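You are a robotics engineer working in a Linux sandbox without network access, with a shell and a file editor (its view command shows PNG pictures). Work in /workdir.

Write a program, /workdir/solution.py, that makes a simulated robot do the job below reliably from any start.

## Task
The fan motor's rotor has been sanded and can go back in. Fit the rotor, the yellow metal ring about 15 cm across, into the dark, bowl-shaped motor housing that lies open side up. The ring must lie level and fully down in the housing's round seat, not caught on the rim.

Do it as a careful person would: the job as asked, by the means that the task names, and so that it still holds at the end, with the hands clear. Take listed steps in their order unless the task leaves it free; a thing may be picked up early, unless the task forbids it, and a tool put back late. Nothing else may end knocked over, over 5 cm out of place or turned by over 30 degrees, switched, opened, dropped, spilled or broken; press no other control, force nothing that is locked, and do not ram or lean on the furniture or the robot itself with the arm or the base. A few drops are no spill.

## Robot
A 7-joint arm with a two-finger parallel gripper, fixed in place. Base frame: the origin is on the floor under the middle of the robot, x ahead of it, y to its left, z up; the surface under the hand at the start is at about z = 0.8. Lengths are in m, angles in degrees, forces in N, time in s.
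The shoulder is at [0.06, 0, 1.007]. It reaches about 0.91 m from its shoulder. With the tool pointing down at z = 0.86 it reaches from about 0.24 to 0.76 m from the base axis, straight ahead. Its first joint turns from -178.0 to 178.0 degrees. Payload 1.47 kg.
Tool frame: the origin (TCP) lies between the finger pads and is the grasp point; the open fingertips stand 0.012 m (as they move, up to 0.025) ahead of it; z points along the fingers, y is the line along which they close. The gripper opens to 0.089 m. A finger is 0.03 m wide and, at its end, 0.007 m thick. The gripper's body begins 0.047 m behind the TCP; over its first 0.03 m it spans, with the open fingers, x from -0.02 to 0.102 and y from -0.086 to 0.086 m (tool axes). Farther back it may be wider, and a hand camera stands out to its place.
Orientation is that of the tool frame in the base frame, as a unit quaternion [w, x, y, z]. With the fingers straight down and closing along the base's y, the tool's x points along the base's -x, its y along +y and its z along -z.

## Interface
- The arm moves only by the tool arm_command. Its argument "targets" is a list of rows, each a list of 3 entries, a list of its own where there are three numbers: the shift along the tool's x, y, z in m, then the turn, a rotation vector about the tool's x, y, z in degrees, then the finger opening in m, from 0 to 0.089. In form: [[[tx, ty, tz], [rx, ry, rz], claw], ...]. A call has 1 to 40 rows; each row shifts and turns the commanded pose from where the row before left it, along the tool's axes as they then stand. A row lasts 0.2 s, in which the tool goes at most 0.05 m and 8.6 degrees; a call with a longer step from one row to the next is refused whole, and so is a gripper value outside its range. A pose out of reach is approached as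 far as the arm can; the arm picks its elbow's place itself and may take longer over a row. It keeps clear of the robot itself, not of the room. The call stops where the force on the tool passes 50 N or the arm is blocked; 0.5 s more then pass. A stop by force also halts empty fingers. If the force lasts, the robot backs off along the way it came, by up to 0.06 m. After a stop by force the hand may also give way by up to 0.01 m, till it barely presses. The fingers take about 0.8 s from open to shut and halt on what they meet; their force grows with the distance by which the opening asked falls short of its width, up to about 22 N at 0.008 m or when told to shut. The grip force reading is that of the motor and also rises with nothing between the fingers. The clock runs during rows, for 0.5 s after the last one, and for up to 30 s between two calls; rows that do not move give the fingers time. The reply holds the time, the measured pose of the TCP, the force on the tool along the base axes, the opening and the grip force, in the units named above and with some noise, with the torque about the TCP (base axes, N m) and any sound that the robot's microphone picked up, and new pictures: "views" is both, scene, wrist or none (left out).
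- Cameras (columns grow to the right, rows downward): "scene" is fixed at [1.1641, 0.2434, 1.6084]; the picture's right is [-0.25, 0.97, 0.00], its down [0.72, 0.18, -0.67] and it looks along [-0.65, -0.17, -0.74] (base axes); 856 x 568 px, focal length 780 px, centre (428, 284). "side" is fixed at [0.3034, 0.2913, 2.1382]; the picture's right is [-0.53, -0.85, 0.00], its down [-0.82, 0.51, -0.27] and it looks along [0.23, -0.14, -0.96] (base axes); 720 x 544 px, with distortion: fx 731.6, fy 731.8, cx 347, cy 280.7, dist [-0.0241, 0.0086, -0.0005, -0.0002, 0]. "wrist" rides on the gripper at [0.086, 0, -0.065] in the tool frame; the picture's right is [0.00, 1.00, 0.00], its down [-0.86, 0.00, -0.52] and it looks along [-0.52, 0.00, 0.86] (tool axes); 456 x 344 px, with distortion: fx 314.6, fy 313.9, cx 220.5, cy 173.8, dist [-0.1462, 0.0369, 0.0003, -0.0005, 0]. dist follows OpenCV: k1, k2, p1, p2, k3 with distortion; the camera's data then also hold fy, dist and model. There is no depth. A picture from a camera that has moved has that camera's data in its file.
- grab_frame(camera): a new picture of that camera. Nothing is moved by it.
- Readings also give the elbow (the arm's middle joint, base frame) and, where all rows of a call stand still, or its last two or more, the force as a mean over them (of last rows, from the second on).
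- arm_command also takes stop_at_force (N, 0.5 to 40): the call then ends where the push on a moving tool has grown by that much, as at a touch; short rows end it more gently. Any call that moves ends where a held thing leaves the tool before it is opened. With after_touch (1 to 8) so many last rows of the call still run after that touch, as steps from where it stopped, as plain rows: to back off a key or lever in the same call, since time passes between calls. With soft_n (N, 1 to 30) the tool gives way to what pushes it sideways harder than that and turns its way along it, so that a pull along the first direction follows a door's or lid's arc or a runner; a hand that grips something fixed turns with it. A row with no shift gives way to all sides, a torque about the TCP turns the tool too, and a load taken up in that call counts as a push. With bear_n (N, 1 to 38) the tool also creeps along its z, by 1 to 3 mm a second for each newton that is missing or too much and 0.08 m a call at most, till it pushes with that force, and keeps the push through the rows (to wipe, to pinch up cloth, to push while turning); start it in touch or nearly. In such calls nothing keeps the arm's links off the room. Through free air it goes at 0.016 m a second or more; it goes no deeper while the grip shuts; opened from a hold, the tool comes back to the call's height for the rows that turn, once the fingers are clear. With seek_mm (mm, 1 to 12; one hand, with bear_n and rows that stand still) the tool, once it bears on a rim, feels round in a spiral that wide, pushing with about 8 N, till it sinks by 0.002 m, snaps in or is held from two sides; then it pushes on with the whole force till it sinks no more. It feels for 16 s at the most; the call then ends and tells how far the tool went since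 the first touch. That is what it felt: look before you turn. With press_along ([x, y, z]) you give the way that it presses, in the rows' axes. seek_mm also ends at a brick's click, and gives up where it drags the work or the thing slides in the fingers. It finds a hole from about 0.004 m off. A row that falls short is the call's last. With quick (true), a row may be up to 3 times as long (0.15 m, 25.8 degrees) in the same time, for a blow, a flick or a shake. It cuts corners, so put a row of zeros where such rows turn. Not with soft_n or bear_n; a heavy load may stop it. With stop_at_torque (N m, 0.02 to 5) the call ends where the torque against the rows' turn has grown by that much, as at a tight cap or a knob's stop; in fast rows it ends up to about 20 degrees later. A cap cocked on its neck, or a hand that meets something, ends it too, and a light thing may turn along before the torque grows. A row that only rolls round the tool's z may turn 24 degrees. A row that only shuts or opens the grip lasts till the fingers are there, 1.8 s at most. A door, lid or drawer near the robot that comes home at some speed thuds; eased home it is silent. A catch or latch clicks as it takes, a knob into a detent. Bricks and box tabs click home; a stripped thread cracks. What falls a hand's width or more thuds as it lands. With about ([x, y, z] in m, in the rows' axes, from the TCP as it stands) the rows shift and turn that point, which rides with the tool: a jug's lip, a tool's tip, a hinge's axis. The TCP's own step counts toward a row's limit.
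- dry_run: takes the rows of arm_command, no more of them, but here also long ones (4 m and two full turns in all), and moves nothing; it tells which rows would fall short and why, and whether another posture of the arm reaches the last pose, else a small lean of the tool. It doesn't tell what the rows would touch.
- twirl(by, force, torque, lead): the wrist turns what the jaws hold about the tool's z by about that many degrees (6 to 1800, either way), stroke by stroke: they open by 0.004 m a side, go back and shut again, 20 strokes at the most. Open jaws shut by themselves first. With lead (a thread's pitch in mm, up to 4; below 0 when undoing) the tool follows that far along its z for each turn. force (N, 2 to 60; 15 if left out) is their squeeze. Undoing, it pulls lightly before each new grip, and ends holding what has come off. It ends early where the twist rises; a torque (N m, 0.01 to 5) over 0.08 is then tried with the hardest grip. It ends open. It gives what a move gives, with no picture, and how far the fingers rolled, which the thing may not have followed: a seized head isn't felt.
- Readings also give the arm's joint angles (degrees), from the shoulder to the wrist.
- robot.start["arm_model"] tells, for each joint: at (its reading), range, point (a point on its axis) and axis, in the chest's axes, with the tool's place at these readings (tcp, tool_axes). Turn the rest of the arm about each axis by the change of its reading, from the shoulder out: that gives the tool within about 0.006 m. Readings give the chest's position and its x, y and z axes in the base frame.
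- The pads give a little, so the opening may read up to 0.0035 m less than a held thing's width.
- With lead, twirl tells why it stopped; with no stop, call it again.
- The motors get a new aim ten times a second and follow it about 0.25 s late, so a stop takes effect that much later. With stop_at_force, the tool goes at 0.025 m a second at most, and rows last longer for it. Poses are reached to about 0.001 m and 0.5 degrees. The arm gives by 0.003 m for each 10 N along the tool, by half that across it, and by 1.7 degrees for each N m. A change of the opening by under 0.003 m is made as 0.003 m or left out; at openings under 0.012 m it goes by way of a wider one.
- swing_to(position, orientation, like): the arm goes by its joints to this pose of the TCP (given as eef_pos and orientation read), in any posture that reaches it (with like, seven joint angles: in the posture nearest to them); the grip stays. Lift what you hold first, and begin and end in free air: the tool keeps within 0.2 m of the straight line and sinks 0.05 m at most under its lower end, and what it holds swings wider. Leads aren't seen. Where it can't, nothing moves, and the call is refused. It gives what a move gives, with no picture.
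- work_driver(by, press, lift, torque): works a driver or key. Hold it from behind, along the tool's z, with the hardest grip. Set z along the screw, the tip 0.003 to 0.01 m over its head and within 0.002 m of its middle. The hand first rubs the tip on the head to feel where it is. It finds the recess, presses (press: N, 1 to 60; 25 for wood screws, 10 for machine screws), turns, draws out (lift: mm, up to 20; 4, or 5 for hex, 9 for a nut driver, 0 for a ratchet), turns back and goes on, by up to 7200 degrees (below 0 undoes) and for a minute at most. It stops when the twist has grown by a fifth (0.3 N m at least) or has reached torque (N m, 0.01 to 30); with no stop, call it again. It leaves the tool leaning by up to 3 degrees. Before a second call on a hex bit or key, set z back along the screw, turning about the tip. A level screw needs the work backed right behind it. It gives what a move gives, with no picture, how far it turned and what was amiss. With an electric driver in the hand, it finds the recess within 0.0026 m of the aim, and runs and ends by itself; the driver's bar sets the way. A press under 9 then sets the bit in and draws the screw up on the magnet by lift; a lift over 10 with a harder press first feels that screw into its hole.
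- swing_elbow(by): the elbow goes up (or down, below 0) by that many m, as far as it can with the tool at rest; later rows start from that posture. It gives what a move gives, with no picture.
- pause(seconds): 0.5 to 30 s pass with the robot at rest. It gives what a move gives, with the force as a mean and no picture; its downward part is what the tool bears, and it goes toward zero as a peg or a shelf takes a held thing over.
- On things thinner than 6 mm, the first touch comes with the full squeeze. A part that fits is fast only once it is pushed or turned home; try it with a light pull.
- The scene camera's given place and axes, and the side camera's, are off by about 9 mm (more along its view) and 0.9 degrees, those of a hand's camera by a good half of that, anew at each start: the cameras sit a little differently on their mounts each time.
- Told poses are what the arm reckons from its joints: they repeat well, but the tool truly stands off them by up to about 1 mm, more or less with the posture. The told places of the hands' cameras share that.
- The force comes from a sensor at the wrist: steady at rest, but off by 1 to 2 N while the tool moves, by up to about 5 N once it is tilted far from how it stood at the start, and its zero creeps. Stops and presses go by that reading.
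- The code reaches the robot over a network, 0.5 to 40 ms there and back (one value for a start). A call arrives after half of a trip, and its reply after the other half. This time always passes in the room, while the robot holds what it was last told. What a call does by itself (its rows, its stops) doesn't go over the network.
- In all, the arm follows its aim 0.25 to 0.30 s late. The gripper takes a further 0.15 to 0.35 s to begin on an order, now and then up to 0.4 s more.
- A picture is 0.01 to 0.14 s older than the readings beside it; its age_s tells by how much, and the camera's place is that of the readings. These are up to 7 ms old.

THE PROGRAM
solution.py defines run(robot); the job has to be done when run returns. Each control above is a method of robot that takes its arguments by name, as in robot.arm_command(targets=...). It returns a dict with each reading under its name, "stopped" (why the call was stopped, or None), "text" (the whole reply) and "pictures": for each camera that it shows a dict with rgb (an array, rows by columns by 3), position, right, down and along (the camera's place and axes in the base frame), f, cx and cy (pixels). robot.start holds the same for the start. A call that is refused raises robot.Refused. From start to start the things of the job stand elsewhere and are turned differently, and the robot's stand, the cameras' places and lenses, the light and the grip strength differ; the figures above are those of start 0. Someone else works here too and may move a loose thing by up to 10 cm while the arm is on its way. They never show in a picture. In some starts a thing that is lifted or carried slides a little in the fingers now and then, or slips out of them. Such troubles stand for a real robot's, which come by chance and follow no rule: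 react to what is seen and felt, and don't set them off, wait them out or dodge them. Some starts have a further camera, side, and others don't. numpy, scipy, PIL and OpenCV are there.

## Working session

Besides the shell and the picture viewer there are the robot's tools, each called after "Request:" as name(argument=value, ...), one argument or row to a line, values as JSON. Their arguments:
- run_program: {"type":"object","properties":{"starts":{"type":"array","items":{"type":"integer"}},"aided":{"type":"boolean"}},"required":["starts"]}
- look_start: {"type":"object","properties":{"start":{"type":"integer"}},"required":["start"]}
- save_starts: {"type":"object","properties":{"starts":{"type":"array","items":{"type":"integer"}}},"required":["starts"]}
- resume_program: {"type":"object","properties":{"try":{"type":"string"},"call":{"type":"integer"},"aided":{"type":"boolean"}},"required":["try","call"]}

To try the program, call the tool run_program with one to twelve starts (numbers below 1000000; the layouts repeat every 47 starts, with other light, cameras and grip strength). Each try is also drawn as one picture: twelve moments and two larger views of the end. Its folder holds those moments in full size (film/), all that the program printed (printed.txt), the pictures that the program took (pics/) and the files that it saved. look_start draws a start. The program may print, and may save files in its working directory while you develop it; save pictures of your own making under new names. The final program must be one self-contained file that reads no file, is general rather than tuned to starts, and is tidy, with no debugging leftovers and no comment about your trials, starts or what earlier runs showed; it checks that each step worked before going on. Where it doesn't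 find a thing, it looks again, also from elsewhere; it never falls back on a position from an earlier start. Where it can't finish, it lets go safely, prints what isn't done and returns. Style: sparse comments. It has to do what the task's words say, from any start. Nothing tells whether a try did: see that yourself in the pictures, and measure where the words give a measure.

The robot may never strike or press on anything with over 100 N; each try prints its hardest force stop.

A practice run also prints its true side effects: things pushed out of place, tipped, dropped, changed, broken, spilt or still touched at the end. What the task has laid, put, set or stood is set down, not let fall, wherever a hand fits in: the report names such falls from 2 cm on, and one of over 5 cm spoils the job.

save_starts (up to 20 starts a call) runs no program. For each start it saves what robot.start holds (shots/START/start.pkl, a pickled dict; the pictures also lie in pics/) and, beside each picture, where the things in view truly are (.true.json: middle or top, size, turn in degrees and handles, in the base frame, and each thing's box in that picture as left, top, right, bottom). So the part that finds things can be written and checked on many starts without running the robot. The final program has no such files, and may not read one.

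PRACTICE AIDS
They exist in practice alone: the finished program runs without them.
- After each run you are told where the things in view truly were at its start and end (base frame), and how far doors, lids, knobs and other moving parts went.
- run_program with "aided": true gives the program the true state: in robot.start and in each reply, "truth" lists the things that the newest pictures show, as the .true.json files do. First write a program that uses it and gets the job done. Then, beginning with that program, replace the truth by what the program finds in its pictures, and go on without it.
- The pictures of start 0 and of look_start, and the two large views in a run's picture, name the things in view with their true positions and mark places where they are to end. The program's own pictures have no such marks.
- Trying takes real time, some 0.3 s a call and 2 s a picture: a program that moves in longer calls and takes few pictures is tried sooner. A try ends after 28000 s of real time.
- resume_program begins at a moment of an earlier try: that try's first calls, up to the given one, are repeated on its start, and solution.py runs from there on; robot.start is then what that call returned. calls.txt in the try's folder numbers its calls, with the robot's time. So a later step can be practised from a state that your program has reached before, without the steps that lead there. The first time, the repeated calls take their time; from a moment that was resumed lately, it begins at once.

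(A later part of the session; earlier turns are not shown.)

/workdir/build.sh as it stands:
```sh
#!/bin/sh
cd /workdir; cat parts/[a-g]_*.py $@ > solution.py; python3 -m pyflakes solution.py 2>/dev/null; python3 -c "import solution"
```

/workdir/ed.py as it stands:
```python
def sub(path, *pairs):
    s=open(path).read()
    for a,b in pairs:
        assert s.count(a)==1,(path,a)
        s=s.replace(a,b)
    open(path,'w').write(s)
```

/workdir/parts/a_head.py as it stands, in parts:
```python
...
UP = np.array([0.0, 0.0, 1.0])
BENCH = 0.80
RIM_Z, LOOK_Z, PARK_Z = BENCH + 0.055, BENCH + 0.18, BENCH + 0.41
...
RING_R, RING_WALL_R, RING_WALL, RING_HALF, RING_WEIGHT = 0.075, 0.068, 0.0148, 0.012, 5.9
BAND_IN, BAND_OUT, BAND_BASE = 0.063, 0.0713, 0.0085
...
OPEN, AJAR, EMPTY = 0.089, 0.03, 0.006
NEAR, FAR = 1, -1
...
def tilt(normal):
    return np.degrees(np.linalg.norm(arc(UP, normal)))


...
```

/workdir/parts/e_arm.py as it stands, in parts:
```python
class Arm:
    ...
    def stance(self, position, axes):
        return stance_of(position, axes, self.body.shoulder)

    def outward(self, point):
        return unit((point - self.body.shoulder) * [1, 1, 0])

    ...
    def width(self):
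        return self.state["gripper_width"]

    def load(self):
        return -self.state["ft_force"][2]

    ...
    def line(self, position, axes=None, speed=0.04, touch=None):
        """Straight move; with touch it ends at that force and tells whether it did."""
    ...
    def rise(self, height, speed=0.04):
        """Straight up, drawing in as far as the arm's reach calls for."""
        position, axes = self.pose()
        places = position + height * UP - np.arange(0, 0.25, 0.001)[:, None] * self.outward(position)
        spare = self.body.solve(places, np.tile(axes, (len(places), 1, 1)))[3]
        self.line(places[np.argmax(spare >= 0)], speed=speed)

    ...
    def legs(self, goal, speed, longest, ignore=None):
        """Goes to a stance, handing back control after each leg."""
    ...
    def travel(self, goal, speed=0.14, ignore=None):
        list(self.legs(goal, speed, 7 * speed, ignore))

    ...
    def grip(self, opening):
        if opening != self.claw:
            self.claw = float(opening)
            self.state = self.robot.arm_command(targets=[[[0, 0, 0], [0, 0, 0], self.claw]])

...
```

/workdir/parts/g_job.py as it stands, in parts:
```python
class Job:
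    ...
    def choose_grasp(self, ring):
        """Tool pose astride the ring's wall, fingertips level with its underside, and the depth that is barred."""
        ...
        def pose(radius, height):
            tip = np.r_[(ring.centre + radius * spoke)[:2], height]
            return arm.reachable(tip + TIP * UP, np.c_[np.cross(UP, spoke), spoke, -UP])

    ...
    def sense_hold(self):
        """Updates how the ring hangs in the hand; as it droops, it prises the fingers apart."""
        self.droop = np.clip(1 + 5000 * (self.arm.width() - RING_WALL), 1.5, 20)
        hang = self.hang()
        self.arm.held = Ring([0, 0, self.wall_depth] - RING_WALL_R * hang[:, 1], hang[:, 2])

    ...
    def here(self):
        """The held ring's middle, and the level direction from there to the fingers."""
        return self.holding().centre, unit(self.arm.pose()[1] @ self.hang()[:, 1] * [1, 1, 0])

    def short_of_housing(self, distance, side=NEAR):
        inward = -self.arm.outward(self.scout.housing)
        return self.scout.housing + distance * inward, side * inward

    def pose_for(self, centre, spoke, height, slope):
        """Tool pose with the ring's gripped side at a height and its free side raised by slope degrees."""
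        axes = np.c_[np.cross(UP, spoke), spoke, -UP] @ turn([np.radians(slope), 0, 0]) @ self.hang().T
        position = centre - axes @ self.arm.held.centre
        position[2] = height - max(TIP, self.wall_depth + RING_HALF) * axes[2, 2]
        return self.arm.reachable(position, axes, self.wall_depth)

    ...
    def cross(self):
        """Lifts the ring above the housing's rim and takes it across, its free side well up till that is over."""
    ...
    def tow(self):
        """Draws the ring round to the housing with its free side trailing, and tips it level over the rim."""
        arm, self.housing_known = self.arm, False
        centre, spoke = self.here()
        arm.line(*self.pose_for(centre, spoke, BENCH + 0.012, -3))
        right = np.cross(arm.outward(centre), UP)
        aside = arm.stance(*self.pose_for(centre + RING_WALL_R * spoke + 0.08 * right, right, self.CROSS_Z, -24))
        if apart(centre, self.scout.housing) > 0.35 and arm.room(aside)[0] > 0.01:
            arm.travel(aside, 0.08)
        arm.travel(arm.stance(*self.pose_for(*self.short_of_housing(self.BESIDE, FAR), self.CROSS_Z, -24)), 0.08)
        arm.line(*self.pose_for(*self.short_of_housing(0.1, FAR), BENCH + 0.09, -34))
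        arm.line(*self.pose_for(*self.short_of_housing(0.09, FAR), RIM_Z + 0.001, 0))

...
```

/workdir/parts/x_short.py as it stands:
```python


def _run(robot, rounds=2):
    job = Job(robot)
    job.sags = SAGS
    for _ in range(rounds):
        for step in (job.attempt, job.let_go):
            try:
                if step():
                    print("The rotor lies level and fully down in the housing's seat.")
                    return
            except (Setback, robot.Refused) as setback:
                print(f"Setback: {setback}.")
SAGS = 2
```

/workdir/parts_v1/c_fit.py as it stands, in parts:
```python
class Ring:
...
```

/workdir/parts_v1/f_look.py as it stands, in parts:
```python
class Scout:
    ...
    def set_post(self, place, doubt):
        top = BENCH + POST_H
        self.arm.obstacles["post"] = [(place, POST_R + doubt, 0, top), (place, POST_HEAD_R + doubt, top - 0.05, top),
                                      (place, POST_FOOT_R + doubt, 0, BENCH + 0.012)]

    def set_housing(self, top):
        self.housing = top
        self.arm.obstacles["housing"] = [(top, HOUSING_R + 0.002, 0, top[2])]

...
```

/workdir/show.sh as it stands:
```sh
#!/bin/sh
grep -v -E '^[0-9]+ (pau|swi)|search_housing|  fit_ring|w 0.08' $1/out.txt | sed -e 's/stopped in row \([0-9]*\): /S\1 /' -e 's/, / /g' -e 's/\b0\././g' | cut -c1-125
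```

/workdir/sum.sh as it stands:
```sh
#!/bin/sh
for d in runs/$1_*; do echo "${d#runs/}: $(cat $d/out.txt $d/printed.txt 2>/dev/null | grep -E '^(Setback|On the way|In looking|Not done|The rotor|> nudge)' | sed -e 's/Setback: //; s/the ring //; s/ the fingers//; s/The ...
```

View /workdir/runs/023_start112/film.png

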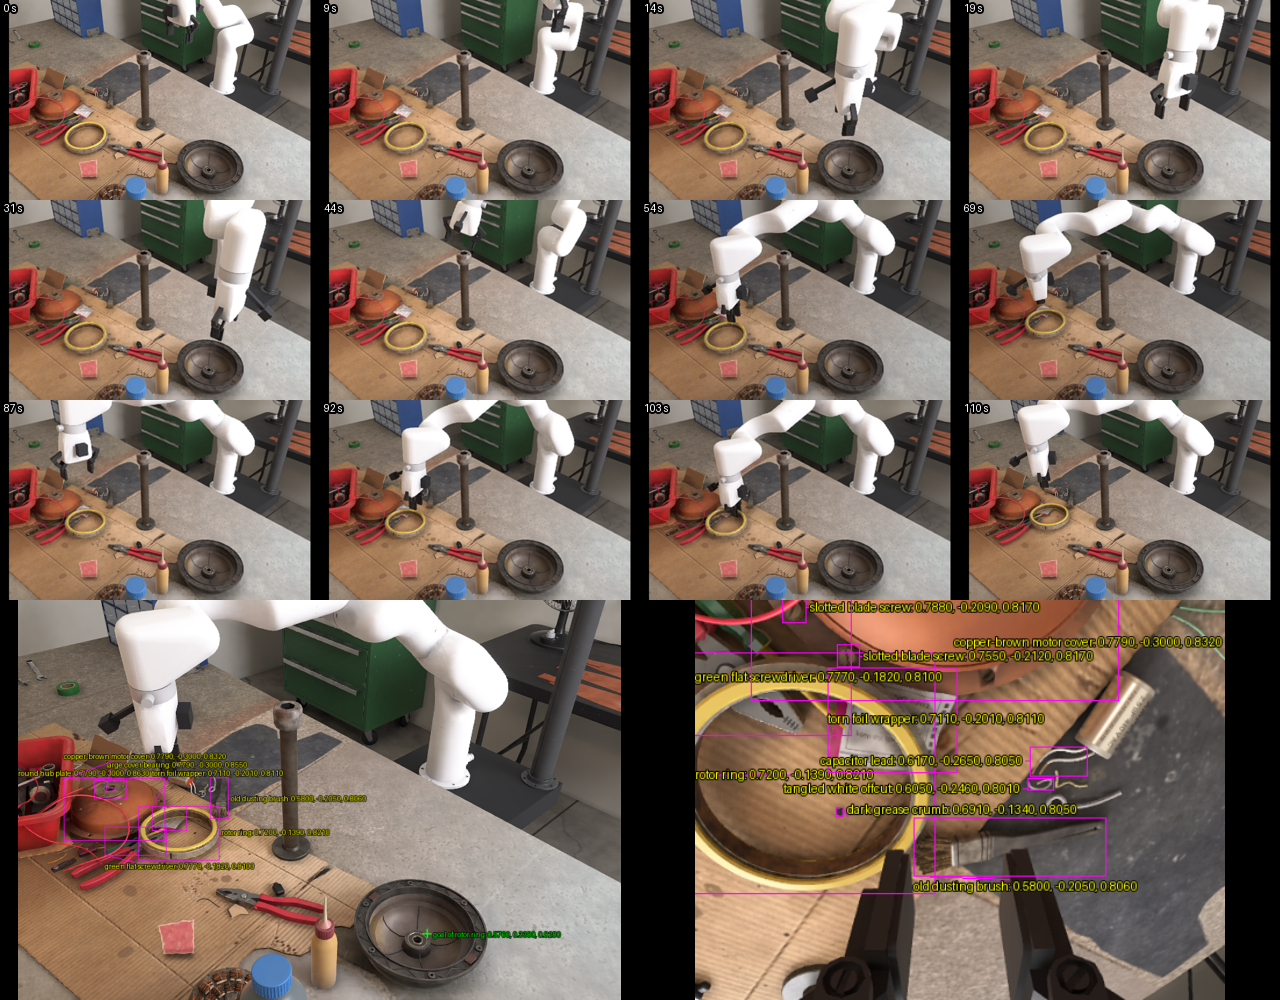

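```bash
cd /workdir && ./sum.sh 020 | cut -c1-420; cat > parts/x_push.py <<'E'

def run(robot):
    np.set_printoptions(suppress=True, precision=3, linewidth=200)
    log=open('log.txt','w',buffering=1)
    j=Job(robot); a=j.arm; a.claw=0.0; j.wall_depth=0.014; j.sense_hold()
    j.scout.set_housing(np.array([.576,.338,.855])); j.scout.set_post(np.array([.576,.025,.8]),.004)
    def tr():
        for t in robot.grab_frame(camera='wrist')['truth']:
            if t['name']=='rotor ring': return t
    def rep():
        p,R=a.pose(); t=tr()
        print(p,'lean%.0f'%tilt(-R[:,2]),'w%.1f'%(a.width()*1e3),'ff',a.state['finger_force'],'F',np.array(a.state['ft_force'])@R,'M',np.array(a.state['ft_torque'])@R,'ring',(np.array(t['centre'])-p)@R,t['tilt'],t['foot_top_z'][0],file=log)
    centre, spoke = j.here(); rep()
    right = np.cross(a.outward(centre), UP)
    aside = a.stance(*j.pose_for(centre + RING_WALL_R * spoke + 0.06 * right, right, j.CROSS_Z, -26))
    for _ in a.legs(aside,0.08,0.06): rep()
E
./build.sh parts/x_push.py
```

```text
020_start106:  1 slipped out of. 1 is no longer where it was seen. 1 slipped out of. 1 slid in. 1 OK 
020_start107:  3 slid in. 1 > nudge (Ring([ 0.4362 -0.5759 0.8467] t8.1)) 1 is caught in the housing and has to be propped up. 1 > nudge (Ring([ 0.4223 -0.5673 0.847 ] t9.3)) 1 is caught in the housing and has to be propped up. 1 > nudge (Ring([ 0.4132 -0.5578 0.8471] t9.4)) 1 is caught in the housing and has to be propped up. 1 > nudge (Ring([ 0.4198 -0.5615 0.8474] t9.4)) 1 is caught in the housing and has to be pr
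020_start108:  1 OK 
020_start109:  1 slipped out of. 1 OK 
020_start110:  4 slid in. 2 slipped out of. 13 slid in. 2 slipped out of. 1 slid in. 2 slipped out of. 1 slid in. 1 slipped out of. 2 slid in. 1 slipped out of. 6 slid in. 1 OK 
020_start111:  1 OK 
020_start112:  1 slipped out of. 1 slid in. 1 slipped out of. 12 slid in. 1 slipped out of. 5 slid in. 1 slipped out of. 18 slid in. 1 Not done: the rotor was not seen lying in the housing's seat 
020_start113:  1 slipped out of. 1 > nudge (Ring([ 0.4396 -0.579 0.8469] t5.3)) 1 is caught in the housing and has to be propped up. 1 OK 
020_start261:  1 > nudge (Ring([ 0.5818 -0.5753 0.8458] t8.8)) 1 is caught in the housing and has to be propped up. 1 > nudge (Ring([ 0.5656 -0.567 0.8457] t9.4)) 1 is caught in the housing and has to be propped up. 1 slid in. 1 > nudge (Ring([ 0.5776 -0.5682 0.8453] t8.2)) 1 is caught in the housing and has to be propped up. 1 slid in. 1 > nudge (Ring([ 0.5748 -0.5679 0.8453] t8.3)) 2 is caught in the housing and ha
020_start308:  1 slipped out of. 1 slid in. 1 slipped out of. 2 slid in. 1 > nudge (Ring([ 0.5833 -0.573 0.8467] t9.2)) 1 is caught in the housing and has to be propped up. 1 slid in. 1 > nudge (Ring([ 0.5787 -0.5644 0.8468] t8.3)) 1 is caught in the housing and has to be propped up. 1 slid in. 1 > nudge (Ring([ 0.5827 -0.5642 0.8467] t5.8)) 1 is caught in the housing and has to be propped up. 1 > nudge (Ring([ 0.569
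```

Request:
resume_program(
  try="023_start112",
  call=33,
  aided=true,
)

```text
start 112: the program crashed; ended at 73 s after 8 calls; force stops 0; side effects: none; picture: runs/024_start112/film.png
truly, at the start (base frame, m): rotor ring middle [0.787, -0.049, 0.815], turned 90.0 degrees; rotor seat of the housing top [0.576, 0.338, 0.828], turned 90.0 degrees; steel pipe stand middle [0.576, 0.025, 0.953], turned 90.0 degrees; old dusting brush middle [0.58, -0.205, 0.806], turned 52.0 degrees; black taped joint middle [0.665, 0.097, 0.809], turned 75.0 degrees; white wire curl middle [0.681, 0.104, 0.804], turned 90.0 degrees; red combination pliers middle [0.693, 0.116, 0.81], turned -58.0 degrees; knotted cable stub middle [0.568, -0.265, 0.804], turned 90.0 degrees; tangled white offcut middle [0.605, -0.246, 0.801], turned 90.0 degrees; jaw of the red combination pliers middle [0.699, 0.134, 0.81], turned to -0.0 degrees (shut 0.0, open 32.0); yellow wire offcut middle [0.59, -0.262, 0.801], turned 90.0 degrees
truly, at the end (base frame, m): rotor ring middle [0.745, -0.109, 0.821], turned 126.0 degrees; rotor seat of the housing top [0.576, 0.338, 0.828], turned 90.0 degrees; torn foil wrapper middle [0.715, -0.19, 0.813], its own corners [[0.756, -0.202, 0.817], [0.73, -0.15, 0.808], [0.674, -0.179, 0.804], [0.699, -0.23, 0.816]], 100% lying open; slotted blade screw middle [0.755, -0.209, 0.817], turned 90.0 degrees; dark grease crumb middle [0.691, -0.134, 0.805], turned 120.0 degrees; green flat screwdriver middle [0.777, -0.182, 0.81], turned -93.0 degrees; slotted blade screw middle [0.789, -0.206, 0.817], turned 90.0 degrees; small hub screw middle [0.756, -0.287, 0.863], turned 90.0 degrees; old red pliers middle [0.838, -0.161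, 0.81], turned -176.0 degrees; jaw of the old red pliers middle [0.844, -0.139, 0.81], turned to 0.0 degrees (shut 0.0, open 32.0); small hub screw middle [0.798, -0.282, 0.863], turned 90.0 degrees; round hub plate middle [0.778, -0.297, 0.863], turned 90.0 degrees; large cover bearing middle [0.778, -0.297, 0.855], turned 90.0 degrees; copper-brown motor cover middle [0.778, -0.297, 0.832], turned 90.0 degrees; flattened carton middle [0.845, -0.235, 0.802], turned 101.0 degrees; old dusting brush middle [0.58, -0.205, 0.806], turned 52.0 degrees
truly, parts that move: jaw of the red combination pliers turns from 0 (shut) to 32 (open) degrees: -0 at the start, -0 to -0 on the way, -0 at the end; jaw of the old red pliers turns from 0 (shut) to 32 (open) degrees: 0 at the start, 0 to 0 on the way, 0 at the end
Traceback (most recent call last):
  File "solution.py", line 998, in run
    for _ in a.legs(aside,0.08,0.06): rep()
             ~~~~~~^^^^^^^^^^^^^^^^^
  File "solution.py", line 546, in legs
    self.follow(positions[1:], frames[1:])
    ~~~~~~~~~~~^^^^^^^^^^^^^^^^^^^^^^^^^^^
  File "solution.py", line 474, in follow
    raise Setback("the ring slipped out of the fingers")
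<run_path>.Setback: the ring slipped out of the fingers
```

```bash
cd /workdir && cat runs/024_start112/log.txt; tail -3 runs/024_start112/calls.txt | cut -c1-200; ./show.sh runs/020_start112 | grep -A3 '> bring' | cut -c1-110 | head -44
```

```text
[ 0.729 -0.082  0.835] lean2 w14.7 ff 20.9 F [-0.042  0.155  5.007] M [-0.256 -0.002 -0.019] ring [ 0.001 -0.068  0.014] 3 0.802
[ 0.729 -0.102  0.847] lean5 w15.2 ff 20.7 F [-0.092 -0.591  5.468] M [-0.347  0.009 -0.   ] ring [ 0.    -0.067  0.016] 8 0.799
[ 0.728 -0.12   0.853] lean9 w14.7 ff 21.0 F [ 0.107 -0.518  4.575] M [-0.271  0.018  0.016] ring [ 0.    -0.068  0.015] 10 0.798
[ 0.727 -0.139  0.863] lean13 w14.7 ff 21.2 F [-0.11  -0.908  4.717] M [-0.303  0.021  0.006] ring [ 0.    -0.068  0.015] 15 0.796
39 70.8 s arm_command
40 70.9 s grab_frame
41 72.8 s arm_command
> bring ()
33 arm 68.5 [.7286 -.0838 .8575] F [-.2 -.2 -.2] T [.03 -.05 .0] w .0 J3 7 S7 the held thing left the tool; th
! bring the ring slipped out of the fingers
Setback: the ring slipped out of the fingers.
--
> bring ()
49 arm 93.7 [.7304 -.0865 .8601] F [-.5 -.2 -5.0] T [-.17 .2 .0] w .0179 J3 6 
! bring the ring slid in the fingers
Setback: the ring slid in the fingers.
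--
> bring ()
66 arm 121.6 [.7299 -.0839 .86] F [-.2 -.3 -.5] T [.04 -.01 .0] w .0 J3 5 S7 the held thing left the tool; the
! bring the ring slipped out of the fingers
Setback: the ring slipped out of the fingers.
--
> bring ()
82 arm 146.8 [.7298 -.0825 .8575] F [-.4 -.4 -4.8] T [-.12 .19 .0] w .0179 J3 4 
! bring the ring slid in the fingers
Setback: the ring slid in the fingers.
--
> bring ()
99 arm 174.2 [.7304 -.0802 .8575] F [-.2 -.5 -4.8] T [-.15 .21 -.03] w .0179 J3 2 
! bring the ring slid in the fingers
Setback: the ring slid in the fingers.
--
> bring ()
116 arm 202.3 [.7305 -.0798 .8592] F [-.1 .0 -5.2] T [-.16 .21 .0] w .0179 J3 1 
! bring the ring slid in the fingers
Setback: the ring slid in the fingers.
--
> bring ()
133 arm 230.0 [.73 -.0776 .8597] F [-.5 .0 -4.8] T [-.16 .21 .02] w .0179 J3 0 
! bring the ring slid in the fingers
Setback: the ring slid in the fingers.
--
> bring ()
150 arm 257.6 [.7353 -.0799 .8598] F [-.2 -.2 -4.8] T [-.21 .22 -.02] w .0176 J3 0 
! bring the ring slid in the fingers
Setback: the ring slid in the fingers.
--
> bring ()
167 arm 284.7 [.7343 -.0787 .8582] F [-.2 -.1 -5.3] T [-.17 .22 .0] w .0176 J3 -1 
! bring the ring slid in the fingers
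Setback: the ring slid in the fingers.
```

```bash
cd /workdir && python3 - <<'E'
from ed import sub
sub('parts/g_job.py',
('''centre + RING_WALL_R * spoke + 0.08 * right, right, self.CROSS_Z, -24))''','''centre + RING_WALL_R * spoke, right, self.CARRY_Z, -12))'''),
('''        arm.travel(arm.stance(*self.pose_for(*self.short_of_housing(self.BESIDE, FAR), self.CROSS_Z, -24)), 0.08)
''','''        arm.travel(arm.stance(*self.pose_for(*self.short_of_housing(0.22, FAR), self.CARRY_Z, -12)), 0.08)
        arm.line(*self.pose_for(*self.short_of_housing(self.BESIDE, FAR), self.CROSS_Z, -25))
'''))
E
./build.sh parts/x_trace.py parts/x_short.py
```

```text
(no output)
```

Request:
run_program(
  starts=[112,111],
  aided=true,
)

```text
start 112: the program ran to its end; ended at 103 s after 52 calls; force stops 0; side effects: none; picture: runs/025_start112/film.png
truly, at the start (base frame, m): rotor ring middle [0.787, -0.049, 0.815], turned 90.0 degrees; rotor seat of the housing top [0.576, 0.338, 0.828], turned 90.0 degrees; steel pipe stand middle [0.576, 0.025, 0.953], turned 90.0 degrees; old dusting brush middle [0.58, -0.205, 0.806], turned 52.0 degrees; black taped joint middle [0.665, 0.097, 0.809], turned 75.0 degrees; white wire curl middle [0.681, 0.104, 0.804], turned 90.0 degrees; red combination pliers middle [0.693, 0.116, 0.81], turned -58.0 degrees; knotted cable stub middle [0.568, -0.265, 0.804], turned 90.0 degrees; tangled white offcut middle [0.605, -0.246, 0.801], turned 90.0 degrees; jaw of the red combination pliers middle [0.699, 0.134, 0.81], turned to -0.0 degrees (shut 0.0, open 32.0); yellow wire offcut middle [0.59, -0.262, 0.801], turned 90.0 degrees
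truly, at the end (base frame, m): rotor ring middle [0.344, -0.082, 0.812], turned 171.0 degrees; rotor seat of the housing top [0.576, 0.338, 0.828], turned 90.0 degrees; steel pipe stand middle [0.576, 0.025, 0.953], turned 90.0 degrees; old dusting brush middle [0.58, -0.205, 0.806], turned 52.0 degrees; knotted cable stub middle [0.568, -0.265, 0.804], turned 90.0 degrees; yellow wire offcut middle [0.59, -0.262, 0.801], turned 90.0 degrees; tangled white offcut middle [0.605, -0.246, 0.801], turned 90.0 degrees; capacitor lead middle [0.61, -0.268, 0.806]; capacitor lead middle [0.617, -0.265, 0.805]; black taped joint middle [0.665, 0.097, 0.809], turned 75.0 degrees; old silver capacitor middle [0.619, -0.311, 0.813], turned 21.0 degrees; white wire curl middle [0.681, 0.104, 0.804], turned 90.0 degrees; red combination pliers middle [0.693, 0.116, 0.81], turned -58.0 degrees; torn foil wrapper middle [0.716, -0.192, 0.813], its own corners [[0.757, -0.204, 0.82], [0.733, -0.153, 0.806], [0.676, -0.18, 0.804], [0.7, -0.231, 0.816]], 100% lying open; jaw of the red combination pliers middle [0.699, 0.134, 0.81], turned to -0.0 degrees (shut 0.0, open 32.0)
truly, parts that move: jaw of the red combination pliers turns from 0 (shut) to 32 (open) degrees: -0 at the start, -0 to -0 on the way, -0 at the end; jaw of the old red pliers turns from 0 (shut) to 32 (open) degrees: 0 at the start, 0 to 0 on the way, 0 at the end

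start 111: the program ran to its end; ended at 124 s after 59 calls; force stops 0; side effects: none; picture: runs/025_start111/film.png
truly, at the start (base frame, m): rotor ring middle [0.001, -0.787, 0.815], turned 0.0 degrees; rotor seat of the housing top [0.388, -0.576, 0.828], turned 0.0 degrees; dark motor housing middle [0.388, -0.576, 0.827], turned 0.0 degrees; old ball bearing middle [0.388, -0.576, 0.816], turned 0.0 degrees; blue rag middle [0.76, -0.341, 0.801], its own corners [[0.666, -0.459, 0.801], [0.872, -0.436, 0.801], [0.845, -0.228, 0.801], [0.645, -0.253, 0.802]], 96% lying open; red nozzle cap middle [0.335, -0.726, 0.939], turned 0.0 degrees
truly, at the end (base frame, m): rotor ring middle [0.046, -0.349, 0.812], turned 160.0 degrees; rotor seat of the housing top [0.388, -0.576, 0.828], turned 0.0 degrees; steel pipe stand middle [0.075, -0.575, 0.953], turned 0.0 degrees; old dusting brush middle [-0.155, -0.58, 0.806], turned -38.0 degrees; knotted cable stub middle [-0.215, -0.568, 0.804], turned 0.0 degrees; yellow wire offcut middle [-0.212, -0.59, 0.801], turned 0.0 degrees; capacitor lead middle [-0.218, -0.61, 0.806]; capacitor lead middle [-0.215, -0.617, 0.805]; black taped joint middle [0.147, -0.665, 0.809], turned -15.0 degrees; old silver capacitor middle [-0.261, -0.619, 0.813], turned -69.0 degrees; white wire curl middle [0.154, -0.681, 0.804], turned 0.0 degrees; red combination pliers middle [0.166, -0.693, 0.81], turned -148.0 degrees; torn foil wrapper middle [-0.166, -0.706, 0.813], its own corners [[-0.184, -0.745, 0.818], [-0.129, -0.726, 0.814], [-0.15, -0.668, 0.804], [-0.204, -0.685, 0.813]], 100% lying open; jaw of the red combination pliers middle [0.184, -0.699, 0.81], turned to 0.0 degrees (shut 0.0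, open 32.0)
truly, parts that move: jaw of the red combination pliers turns from 0 (shut) to 32 (open) degrees: -0 at the start, -0 to -0 on the way, 0 at the end; jaw of the old red pliers turns from 0 (shut) to 32 (open) degrees: 0 at the start, 0 to 0 on the way, 0 at the end
```

```bash
cd /workdir && for s in 112 111; do ./show.sh runs/025_start$s | sed -n '/> tow/,$p' | head -32; done
```

```text
> tow ()
33 arm 65.5 [.7285 -.0823 .8343] F [-.7 -.8 -3.7] T [-.09 .05 -.08] w .0147 J3 6 
34 arm 70.5 [.7246 -.1483 .8626] F [-.4 .0 -5.6] T [-.37 -.03 .01] w .0157 J3 10 
35 arm 76.6 [.4044 -.0623 .862] F [-.3 .1 -.1] T [-.01 -.04 .01] w .0 J3 12 S27 the held thing left the tool; the commanded p
! tow the ring slipped out of the fingers
Setback: the ring slipped out of the fingers.
> let_go ()
36 arm 77.9 [.4045 -.0624 .862] F [-.1 -.1 .1] T [.01 -.01 .0] w .0301 J3 12 
37 arm 79.7 [.401 -.0554 .9008] F [-.2 -.3 -.1] T [.04 -.02 .0] w .0301 J3 11 
38 arm 80.9 [.4006 -.0553 .9492] F [-.2 .1 .1] T [-.01 -.03 -.01] w .0301 J3 10 
> look_at ([.576  .3385 .855 ] .260 70 0 0)
39 arm 85.9 [.5979 .323 1.0222] F [-.1 -.1 .1] T [.01 -.02 .0] w .0301 J3 30 
42 pic wrist ([.388 -.031 .812] 0) ([.576 .338 .827] 0)
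   search_hub ([.5759 .3385 .855 ] .565) .3s
> look_at ([ .3733 -.0064  .8346] .260 70 0 0)
45 pic wrist ([.388 -.031 .812] 0)
   measure_ring (Ring([ .3874 -.0293  .8112] t0.2) 1.000) .1s
> pick (Ring([ .3874 -.0293  .8112] t0.2) .)
   choose_grasp ([ .3257 -.0578  .8243] lean0.2 .001) .2s
47 arm 97.3 [.3821 -.0347 1.0131] F [-.1 -.2 .1] T [.03 -.01 -.01] w .0296 J3 1 
48 arm 99.5 [.3264 -.0573 .8686] F [-.3 -.2 .1] T [.02 -.04 .0] w .0296 J3 -3 
50 pic wrist ([.344 -.082 .812] 0)
! pick the ring is no longer where it was seen
Setback: the ring is no longer where it was seen.
> let_go ()
51 arm 102.1 [.3263 -.057 .9087] F [-.1 -.1 .0] T [.01 -.01 .0] w .0296 J3 -4 
52 arm 103.3 [.3263 -.0573 .951] F [.0 .0 .1] T [.0 .0 -.01] w .0296 J3 -3 
> tow ()
33 arm 66.3 [-.0273 -.7245 .8374] F [.3 -.2 -6.1] T [.4 .22 .0] w .0153 J3 8 
34 arm 73.6 [-.0917 -.7205 .8623] F [.6 -1.2 -4.3] T [.06 .13 -.1] w .015 J3 9 
35 arm 79.8 [.0028 -.403 .8639] F [.2 .1 .2] T [.0 .02 .0] w .0 J3 20 S28 the held thing left the tool; the commanded pose is
! tow the ring slipped out of the fingers
Setback: the ring slipped out of the fingers.
> let_go ()
36 arm 82.0 [.0034 -.4024 .8626] F [.1 -.3 .3] T [.04 .01 -.01] w .0299 J3 20 
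37 arm 83.5 [.0071 -.3968 .9028] F [.2 .0 .0] T [.0 .03 -.02] w .0299 J3 18 
38 arm 84.9 [.0073 -.397 .9503] F [.2 -.2 -.1] T [.02 .03 -.01] w .0299 J3 16 
> look_at ([ .3894 -.5766  .855 ] .260 70 0 0)
39 arm 90.0 [.3649 -.5839 1.0242] F [.1 .1 .3] T [-.02 .02 .0] w .0299 J3 29 
42 pic wrist ([.034 -.388 .812] 0) ([.388 -.576 .827] 0)
   search_hub ([ .3895 -.5769  .855 ] .644) .3s
> look_at ([ .0563 -.3673  .8353] .260 70 0 0)
45 pic wrist ([.034 -.388 .812] 0)
   measure_ring (Ring([ .0353 -.3891  .8112] t0.3) 1.000) .1s
> pick (Ring([ .0353 -.3891  .8112] t0.3) .)
   choose_grasp ([ .0397 -.3212  .824 ] lean0.3 .001) .2s
47 arm 101.7 [.0284 -.3771 1.0112] F [.2 -.2 .0] T [.03 .02 .01] w .0299 J3 -2 
48 arm 103.8 [.0396 -.3216 .8688] F [.1 -.1 .0] T [.01 .01 .0] w .0299 J3 1 
50 pic wrist ([.034 -.388 .812] 0) ([.388 -.576 .827] 0)
51 arm 106.3 [.04 -.3211 .8577] F [.4 -.1 -.2] T [.03 .06 .0] w .0299 J3 1 
52 arm 109.1 [.0399 -.3214 .8313] F [.2 -.2 .1] T [.03 .03 .01] w .0299 J3 1 
53 arm 111.5 [.0396 -.3217 .8247] F [.1 -.1 .4] T [.02 .01 .01] w .0299 J3 1 S9 the force on the tool changed by as much as w
54 arm 112.7 [.0396 -.3216 .825] F [.0 .3 .8] T [.05 .01 -.02] w .0143 J3 1 
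> tow ()
55 arm 113.8 [.0403 -.3215 .8382] F [-.1 -.3 -5.8] T [.42 -.05 .0] w .0143 J3 1 
56 arm 119.4 [-.0148 -.3198 .8572] F [.1 .1 -.4] T [.0 .03 .01] w .0 J3 -11 S26 the held thing left the tool; the commanded p
! tow the ring slipped out of the fingers
Setback: the ring slipped out of the fingers.
> let_go ()
```

```bash
cd /workdir && cat > parts/x_lab.py <<'E'


class Lab:
    def __init__(s, robot, housing, post):
        np.set_printoptions(suppress=True, precision=3, linewidth=200)
        s.log=open('log.txt','w',buffering=1); s.robot=robot
        s.j=j=Job(robot); s.a=j.arm
        j.scout.set_housing(np.r_[housing,.855]); j.scout.home=j.scout.housing; j.scout.set_post(np.r_[post,.8],.004)
        s.a.claw=0.0 if s.a.width()<0.025 else AJAR
        if 0.01<s.a.width()<0.025: j.wall_depth=0.014; j.sense_hold()
    def p(s,*a,**k): print(*a,file=s.log,**k)
    def tr(s,name='rotor ring'):
        for cam in ('wrist','scene'):
            for t in s.robot.grab_frame(camera=cam)['truth']:
                if t['name']==name: return t
    def rep(s,tag=''):
        a=s.a; p,R=a.pose(); t=s.tr()
        s.p(tag,p,'lean%.0f'%tilt(-R[:,2]),'w%.1f'%(a.width()*1e3),'F',np.array(a.state['ft_force'])@R,'M',np.array(a.state['ft_torque'])@R,'ring',(np.array(t['centre'])-p)@R,t['tilt'])
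    def pick(s):
        a,j=s.a,s.j; a.held=None; a.grip(AJAR); a.rise(0.035)
        ring=Ring(s.tr()['centre']); p,A,b=j.choose_grasp(ring)
        a.travel(a.stance(p+0.035*UP,A)); a.line(p+b*UP,A,speed=0.02); a.grip(0); j.wall_depth,j.pitch=0.013+b,0; j.sense_hold()
E
cat > parts/x_push.py <<'E'

def run(robot):
    L=Lab(robot,[.388,-.576],[.075,-.575]); j,a=L.j,L.a
    C=np.array([0.1,-0.38,0.8]); near=-a.outward(C); right=np.cross(-near,UP)
    for name,slope,spk in (('tilt',-12,near),('twist',2,right),('both',-12,right),('trail',-16,right))*2:
        L.p('\n',name,end=' ')
        try:
            a.line(*j.pose_for(*j.here(),BENCH+0.012,-3))
            for c,sp in ((C,spk),(C+0.12*right,near),(C,spk),(C,near)):
                a.travel(a.stance(*j.pose_for(c,sp,j.CARRY_Z,slope)),0.08); L.p('w%.1f L%.1f'%(a.width()*1e3,a.load()),end=' ')
            L.rep()
            a.line(*j.pose_for(*j.here(),BENCH+0.001,0))
        except Setback as e: L.p(e,a.state['stopped'][:20],end='')
        L.pick()
E
./build.sh parts/x_lab.py parts/x_push.py
```

```text
(no output)
```

Request:
resume_program(
  try="025_start111",
  call=54,
  aided=true,
)

```text
start 111: the program ran to its end; ended at 339 s after 88 calls; force stops 0; side effects: rotor is still touched; picture: runs/026_start111/film.png
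truly, at the start (base frame, m): rotor ring middle [0.001, -0.787, 0.815], turned 0.0 degrees; rotor seat of the housing top [0.388, -0.576, 0.828], turned 0.0 degrees; dark motor housing middle [0.388, -0.576, 0.827], turned 0.0 degrees; old ball bearing middle [0.388, -0.576, 0.816], turned 0.0 degrees; blue rag middle [0.76, -0.341, 0.801], its own corners [[0.666, -0.459, 0.801], [0.872, -0.436, 0.801], [0.845, -0.228, 0.801], [0.645, -0.253, 0.802]], 96% lying open; red nozzle cap middle [0.335, -0.726, 0.939], turned 0.0 degrees
truly, at the end (base frame, m): rotor ring middle [0.099, -0.378, 0.812], turned -122.0 degrees; rotor seat of the housing top [0.388, -0.576, 0.828], turned 0.0 degrees; steel pipe stand middle [0.075, -0.575, 0.953], turned 0.0 degrees; black taped joint middle [0.147, -0.665, 0.809], turned -15.0 degrees; old dusting brush middle [-0.155, -0.58, 0.806], turned -38.0 degrees; white wire curl middle [0.154, -0.681, 0.804], turned 0.0 degrees; red combination pliers middle [0.166, -0.693, 0.81], turned -148.0 degrees; knotted cable stub middle [-0.215, -0.568, 0.804], turned 0.0 degrees; dark motor housing middle [0.388, -0.576, 0.827], turned 0.0 degrees; old ball bearing middle [0.388, -0.576, 0.816], turned 0.0 degrees; jaw of the red combination pliers middle [0.184, -0.699, 0.81], turned to 0.0 degrees (shut 0.0, open 32.0); yellow wire offcut middle [-0.212, -0.59, 0.801], turned 0.0 degrees; capacitor lead middle [-0.218, -0.61, 0.806]; capacitor lead middle [-0.215, -0.617, 0.805]; torn cardboard scrap middle [0.144, -0.748, 0.805], turned 0.0 degrees
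truly, parts that move: jaw of the red combination pliers turns from 0 (shut) to 32 (open) degrees: -0 at the start, -0 to -0 on the way, 0 at the end; jaw of the old red pliers turns from 0 (shut) to 32 (open) degrees: 0 at the start, 0 to 0 on the way, 0 at the end
```

```bash
cd /workdir && cat runs/026_start111/log.txt
```

```text
 tilt the ring slipped out of the fingers stopped in row 7: th
 twist w15.0 L5.9 w15.0 L5.4 w15.0 L6.0 the ring slipped out of the fingers stopped in row 21: t
 both the ring slipped out of the fingers stopped in row 17: t
 trail w15.0 L6.0 w15.0 L3.8 w15.0 L3.2 w15.0 L3.5  [ 0.092 -0.318  0.859] lean14 w15.0 F [-0.396 -0.808  3.407] M [-0.061  0.013 -0.038] ring [ 0.    -0.068  0.014] 14

 tilt w15.0 L6.4 w15.6 L6.0 w15.6 L6.0 w15.3 L4.7  [ 0.094 -0.316  0.86 ] lean10 w15.3 F [-0.321 -0.662  4.656] M [-0.218 -0.025 -0.055] ring [ 0.002 -0.067  0.02 ] 14

 twist w15.0 L5.8 w18.0 L5.4 w18.0 L6.1 w18.0 L5.6  [ 0.091 -0.31   0.86 ] lean4 w18.0 F [0.2   0.303 5.593] M [-0.419 -0.035 -0.008] ring [ 0.001 -0.065  0.037] 14

 both w15.6 L6.1 the ring slipped out of the fingers stopped in row 16: t
 trail w14.3 L6.0 w14.3 L4.3 w14.3 L2.3 w14.3 L2.6  [ 0.094 -0.318  0.859] lean14 w14.3 F [-1.298 -1.67   2.248] M [ 0.205  0.019 -0.18 ] ring [ 0.001 -0.066  0.014] 14
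```

```bash
cd /workdir && cat > parts/x_push.py <<'E'

def run(robot):
    L=Lab(robot,[.576,.338],[.576,.025]); j,a=L.j,L.a
    def trailing(c,s,h): return j.pose_for(c,s,h,-np.degrees(np.arcsin((h-BENCH)/(RING_WALL_R+BAND_OUT)))-1)
    def rep(t): L.rep(t); h=L.tr('dark motor housing'); L.p('      ',L.tr()['centre'],h and (h['centre'],h['tilt'],h['yaw']))
    centre,spoke=j.here(); right=np.cross(a.outward(centre),UP)
    a.line(*trailing(centre,spoke,BENCH+0.01))
    a.travel(a.stance(*trailing(centre + RING_WALL_R * spoke, right, j.CARRY_Z)),0.08); rep('aside')
    a.travel(a.stance(*trailing(*j.short_of_housing(0.22,FAR), j.CARRY_Z)),0.08); rep('staged')
    a.line(*trailing(*j.short_of_housing(0.2,FAR), j.CROSS_Z)); rep('up')
    a.line(*trailing(*j.short_of_housing(0.11,FAR), BENCH+0.088)); rep('over')
    a.line(*trailing(*j.short_of_housing(0.1,FAR), BENCH+0.088)); rep('over')
    a.line(*j.pose_for(*j.short_of_housing(0.095,FAR), BENCH+0.072,-20)); rep('half')
    a.line(*j.pose_for(*j.short_of_housing(0.092,FAR), RIM_Z,-1)); rep('level')
    a.line(*j.pose_for(*j.short_of_housing(0.055,FAR), RIM_Z+.001,-1.5)); rep('slide')
    a.line(*j.pose_for(*j.short_of_housing(0.022,FAR), RIM_Z+.004,-3)); rep('slide')
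E
./build.sh parts/x_lab.py parts/x_push.py
```

```text
(no output)
```

Request:
resume_program(
  try="025_start112",
  call=32,
  aided=true,
)

```text
start 112: the program ran to its end; ended at 99 s after 39 calls; force stops 0; side effects: rotor is still touched; picture: runs/027_start112/film.png
truly, at the start (base frame, m): rotor ring middle [0.787, -0.049, 0.815], turned 90.0 degrees; rotor seat of the housing top [0.576, 0.338, 0.828], turned 90.0 degrees; steel pipe stand middle [0.576, 0.025, 0.953], turned 90.0 degrees; old dusting brush middle [0.58, -0.205, 0.806], turned 52.0 degrees; black taped joint middle [0.665, 0.097, 0.809], turned 75.0 degrees; white wire curl middle [0.681, 0.104, 0.804], turned 90.0 degrees; red combination pliers middle [0.693, 0.116, 0.81], turned -58.0 degrees; knotted cable stub middle [0.568, -0.265, 0.804], turned 90.0 degrees; tangled white offcut middle [0.605, -0.246, 0.801], turned 90.0 degrees; jaw of the red combination pliers middle [0.699, 0.134, 0.81], turned to -0.0 degrees (shut 0.0, open 32.0); yellow wire offcut middle [0.59, -0.262, 0.801], turned 90.0 degrees
truly, at the end (base frame, m): rotor ring middle [0.559, 0.326, 0.868], turned -87.0 degrees; rotor seat of the housing top [0.577, 0.338, 0.828], turned 90.0 degrees; dark motor housing middle [0.577, 0.338, 0.827], turned 90.0 degrees; old ball bearing middle [0.577, 0.338, 0.816], turned 90.0 degrees; tan oil bottle middle [0.726, 0.285, 0.859], turned 90.0 degrees; red nozzle cap middle [0.726, 0.285, 0.939], turned 90.0 degrees; small brass nut middle [0.826, 0.358, 0.802], turned 100.0 degrees; white terminal link middle [0.831, 0.376, 0.801], turned 65.0 degrees; black stator lead middle [0.845, 0.265, 0.856]; jaw of the red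 combination pliers middle [0.699, 0.134, 0.81], turned to -0.0 degrees (shut 0.0, open 32.0); red combination pliers middle [0.693, 0.116, 0.81], turned -58.0 degrees; grey vent grille middle [0.813, 0.538, 0.815], turned 90.0 degrees; dark grey water bottle middle [0.887, 0.385, 0.929], turned 90.0 degrees; white wire curl middle [0.681, 0.104, 0.804], turned 90.0 degrees; wound stator middle [0.873, 0.283, 0.872], turned 75.0 degrees; black taped joint middle [0.665, 0.097, 0.809], turned 75.0 degrees
truly, parts that move: jaw of the red combination pliers turns from 0 (shut) to 32 (open) degrees: -0 at the start, -0 to -0 on the way, -0 at the end; jaw of the old red pliers turns from 0 (shut) to 32 (open) degrees: 0 at the start, 0 to 0 on the way, 0 at the end
```

```bash
cd /workdir && cat runs/027_start112/log.txt; grep -c . runs/027_start112/calls.txt; grep arm_ runs/027_start112/calls.txt | tail -12 | tr '\n' ';'
```

```text
aside [ 0.726 -0.145  0.862] lean14 w14.7 F [ 0.346 -1.581  1.659] M [0.156 0.063 0.077] ring [ 0.001 -0.067  0.013] 14
       [0.73, -0.084, 0.832] None
staged [0.444 0.251 0.86 ] lean14 w14.7 F [-1.019 -2.017  3.316] M [-0.078  0.065 -0.076] ring [-0.001 -0.067  0.015] 14
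       [0.393, 0.217, 0.829] ([0.576, 0.338, 0.827], 0, 90.0)
up [0.453 0.257 0.89 ] lean28 w14.7 F [-0.386 -2.498  4.672] M [-0.262  0.091  0.025] ring [ 0.    -0.067  0.016] 29
       [0.41, 0.229, 0.845] ([0.576, 0.338, 0.827], 0, 90.0)
over [0.52  0.302 0.909] lean39 w14.7 F [-0.482 -3.586  4.173] M [-0.238  0.108  0.035] ring [-0.001 -0.066  0.015] 40
       [0.485, 0.278, 0.855] ([0.576, 0.338, 0.827], 0, 90.0)
over [0.528 0.307 0.908] lean38 w14.7 F [-0.944 -3.382  3.061] M [-0.191  0.12  -0.007] ring [-0.    -0.066  0.015] 39
       [0.493, 0.283, 0.855] ([0.576, 0.338, 0.827], 0, 90.0)
half [0.546 0.318 0.898] lean19 w14.7 F [-0.875 -2.041  1.628] M [-0.179  0.083 -0.014] ring [-0.001 -0.066  0.015] 20
       [0.498, 0.286, 0.862] ([0.577, 0.338, 0.827], 0, 90.0)
level [0.556 0.325 0.881] lean1 w14.7 F [-0.633 -1.961  0.121] M [-0.089 -0.046  0.001] ring [ 0.    -0.067  0.015] 0
       [0.5, 0.289, 0.867] ([0.577, 0.338, 0.827], 0, 90.0)
slide [0.587 0.345 0.881] lean0 w14.7 F [-0.531 -1.551  0.207] M [ 0.119 -0.017 -0.03 ] ring [ 0.    -0.067  0.015] 0
       [0.531, 0.308, 0.867] ([0.577, 0.338, 0.827], 0, 90.0)
slide [0.614 0.363 0.884] lean1 w14.7 F [-0.154 -1.467  2.062] M [ 0.183  0.013 -0.009] ring [-0.001 -0.067  0.015] 1
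       [0.559, 0.326, 0.868] ([0.577, 0.338, 0.827], 0, 90.0)
71
32 64.6 s arm_command;33 65.5 s arm_command;34 70.5 s arm_command;39 78.2 s arm_command;40 85.4 s arm_command;44 87.0 s arm_command;48 89.9 s arm_command;52 91.0 s arm_command;56 93.0 s arm_command;60 95.1 s arm_command;64 96.8 s arm_command;68 98.5 s arm_command;
```

```bash
cd /workdir && cat parts/x_drop.py; cat > parts/x_push.py <<'E'

def run(robot):
    L=Lab(robot,[.577,.338],[.576,.025]); j,a=L.j,L.a
    def trailing(c,s,h,floor): return j.pose_for(c,s,h,-np.degrees(np.arcsin((h-floor)/(RING_WALL_R+BAND_OUT)))-1)
    def rep(t):
        h=L.tr('dark motor housing'); r=L.tr(); d=(np.array(r['centre'])-h['centre'])*1e3; p,R=a.pose()
        L.p(t,'w%.1f'%(a.width()*1e3),'F',np.array(a.state['ft_force'])@np.c_[-inw,right,-UP],'M',np.array(a.state['ft_torque'])@R,'e %.1f r %.1f'%(-d@inw,d@right),r['centre'][2],r['tilt'],h['centre'],h['yaw'])
    H,inw=j.short_of_housing(0); right=np.cross(UP,inw)
    a.line(*j.pose_for(*j.short_of_housing(0.055,FAR), RIM_Z,-1.5)); L.pick(); rep('picked')
    for i,r in ((0.015,0.035),(-0.012,0.025),(-0.012,0)):
        a.line(*trailing(H+i*inw+r*right,inw,RIM_Z+0.004,RIM_Z)); rep('round')
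    a.line(*j.pose_for(H-0.005*inw,inw,RIM_Z+0.003,-10),speed=0.016); rep('dip')
    for e in np.arange(0.004,-0.0045,-0.001):
        a.line(*j.pose_for(H-e*inw,inw,RIM_Z+0.003,-11),speed=0.016); rep('%.0f'%(e*1e3))
E
./build.sh parts/x_lab.py parts/x_push.py
```

```text
def run(robot):
    job = Job(robot); arm = job.arm
    rng = np.random.default_rng(int(abs(robot.start['eef_pos'][0]) * 1e4))
    drops = sorted(np.r_[rng.uniform(0.08, 0.17, 1), rng.uniform(0.02, 0.035, 1), rng.uniform(0.003, 0.01, 1)])
    log = open('drop.txt', 'w', buffering=1)
    def truth(tag):
        T = {t['name']: t for t in robot.grab_frame(camera='side')['truth']}
        T.update({t['name']: t for t in robot.grab_frame(camera='wrist')['truth']})
        r, h = T.get('rotor ring'), T.get('dark motor housing')
        if r and h:
            d = np.array(r['centre']) - h['centre']; o = arm.outward(np.array(h['centre']))
            print(tag, 'off %.0f %.0f' % (-1e3 * d @ o, 1e3 * d @ np.cross(UP, o)), 'z', r['foot_top_z'], 't', r['tilt'], 'H', h['centre'], h['tilt'], h['yaw'], file=log)
    cross = job.cross
    def drop():
        if not drops: return cross()
        job.housing_known = False
        arm.line(*job.pose_for(*job.here(), max(job.CROSS_Z, arm.pose()[0][2] - TIP + 0.005), 6), speed=0.035)
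        truth('  lifted w%.1f' % (arm.width() * 1e3)); job.check_hold(7); d = drops.pop()
        arm.travel(arm.stance(*job.pose_for(*job.short_of_housing(d), job.CROSS_Z, 1 + 5 * d / 0.16)), 0.07, 'housing')
        job.scout.ring_hint, arm.held = job.holding().centre, None
        arm.grip(0.026); arm.rise(0.05); truth('drop %.0f' % (d * 1e3)); raise Setback('drop')
    job.cross = drop
    fails = 0
    while fails < 12:
        try:
            if job.attempt(): truth('done'); return
        except (Setback, robot.Refused) as e:
            if str(e) != 'drop': fails += 1; print('  ', e, file=log)
        job.let_go()
```

Request:
resume_program(
  try="027_start112",
  call=68,
  aided=true,
)

```text
start 112: the program crashed; ended at 94 s after 0 calls; force stops 0; side effects: punch was pushed out of place; knotted cable was pushed out of place; brush was pushed out of place; picture: runs/028_start112/film.png
truly, at the start (base frame, m): rotor ring middle [0.787, -0.049, 0.815], turned 90.0 degrees; rotor seat of the housing top [0.576, 0.338, 0.828], turned 90.0 degrees; steel pipe stand middle [0.576, 0.025, 0.953], turned 90.0 degrees; old dusting brush middle [0.58, -0.205, 0.806], turned 52.0 degrees; black taped joint middle [0.665, 0.097, 0.809], turned 75.0 degrees; white wire curl middle [0.681, 0.104, 0.804], turned 90.0 degrees; red combination pliers middle [0.693, 0.116, 0.81], turned -58.0 degrees; knotted cable stub middle [0.568, -0.265, 0.804], turned 90.0 degrees; tangled white offcut middle [0.605, -0.246, 0.801], turned 90.0 degrees; jaw of the red combination pliers middle [0.699, 0.134, 0.81], turned to -0.0 degrees (shut 0.0, open 32.0); yellow wire offcut middle [0.59, -0.262, 0.801], turned 90.0 degrees
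truly, at the end (base frame, m): rotor ring middle [0.361, 0.036, 0.812], turned -165.0 degrees; rotor seat of the housing top [0.576, 0.338, 0.828], turned 90.0 degrees; steel pipe stand middle [0.584, 0.002, 0.955], turned 133.0 degrees; old dusting brush middle [0.542, -0.206, 0.804], turned 112.0 degrees; dark grease crumb middle [0.691, -0.134, 0.805], turned 120.0 degrees; tangled white offcut middle [0.606, -0.245, 0.801], turned 91.0 degrees; knotted cable stub middle [0.585, -0.266, 0.804], turned 126.0 degrees; yellow wire offcut middle [0.594, -0.262, 0.801], turned 100.0 degrees; capacitor lead middle [0.61, -0.268, 0.806]; capacitor lead middle [0.617, -0.265, 0.805]; torn foil wrapper middle [0.716, -0.192, 0.813], its own corners [[0.757, -0.204, 0.82], [0.733, -0.153, 0.806], [0.676, -0.18, 0.804], [0.7, -0.231, 0.816]], 100% lying open; old silver capacitor middle [0.619, -0.311, 0.813], turned 21.0 degrees; black taped joint middle [0.665, 0.097, 0.809], turned 75.0 degrees; green flat screwdriver middle [0.777, -0.181, 0.81], turned -93.0 degrees; slotted blade screw middle [0.789, -0.206, 0.817], turned 90.0 degrees; white wire curl middle [0.681, 0.104, 0.804], turned 90.0 degrees
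truly, parts that move: jaw of the red combination pliers turns from 0 (shut) to 32 (open) degrees: -0 at the start, -0 to -0 on the way, 0 at the end; jaw of the old red pliers turns from 0 (shut) to 32 (open) degrees: 0 at the start, 0 to 0 on the way, 0 at the end
Traceback (most recent call last):
  File "solution.py", line 1014, in run
    a.line(*j.pose_for(*j.short_of_housing(0.055,FAR), RIM_Z,-1.5)); L.pick(); rep('picked')
            ~~~~~~~~~~^^^^^^^^^^^^^^^^^^^^^^^^^^^^^^^^^^^^^^^^^^^^
  File "solution.py", line 850, in pose_for
    position = centre - axes @ self.arm.held.centre
                               ^^^^^^^^^^^^^^^^^^^^
AttributeError: 'NoneType' object has no attribute 'centre'
```

```bash
cd /workdir && cat runs/028_start112/log.txt
```

```text
(no output)
```

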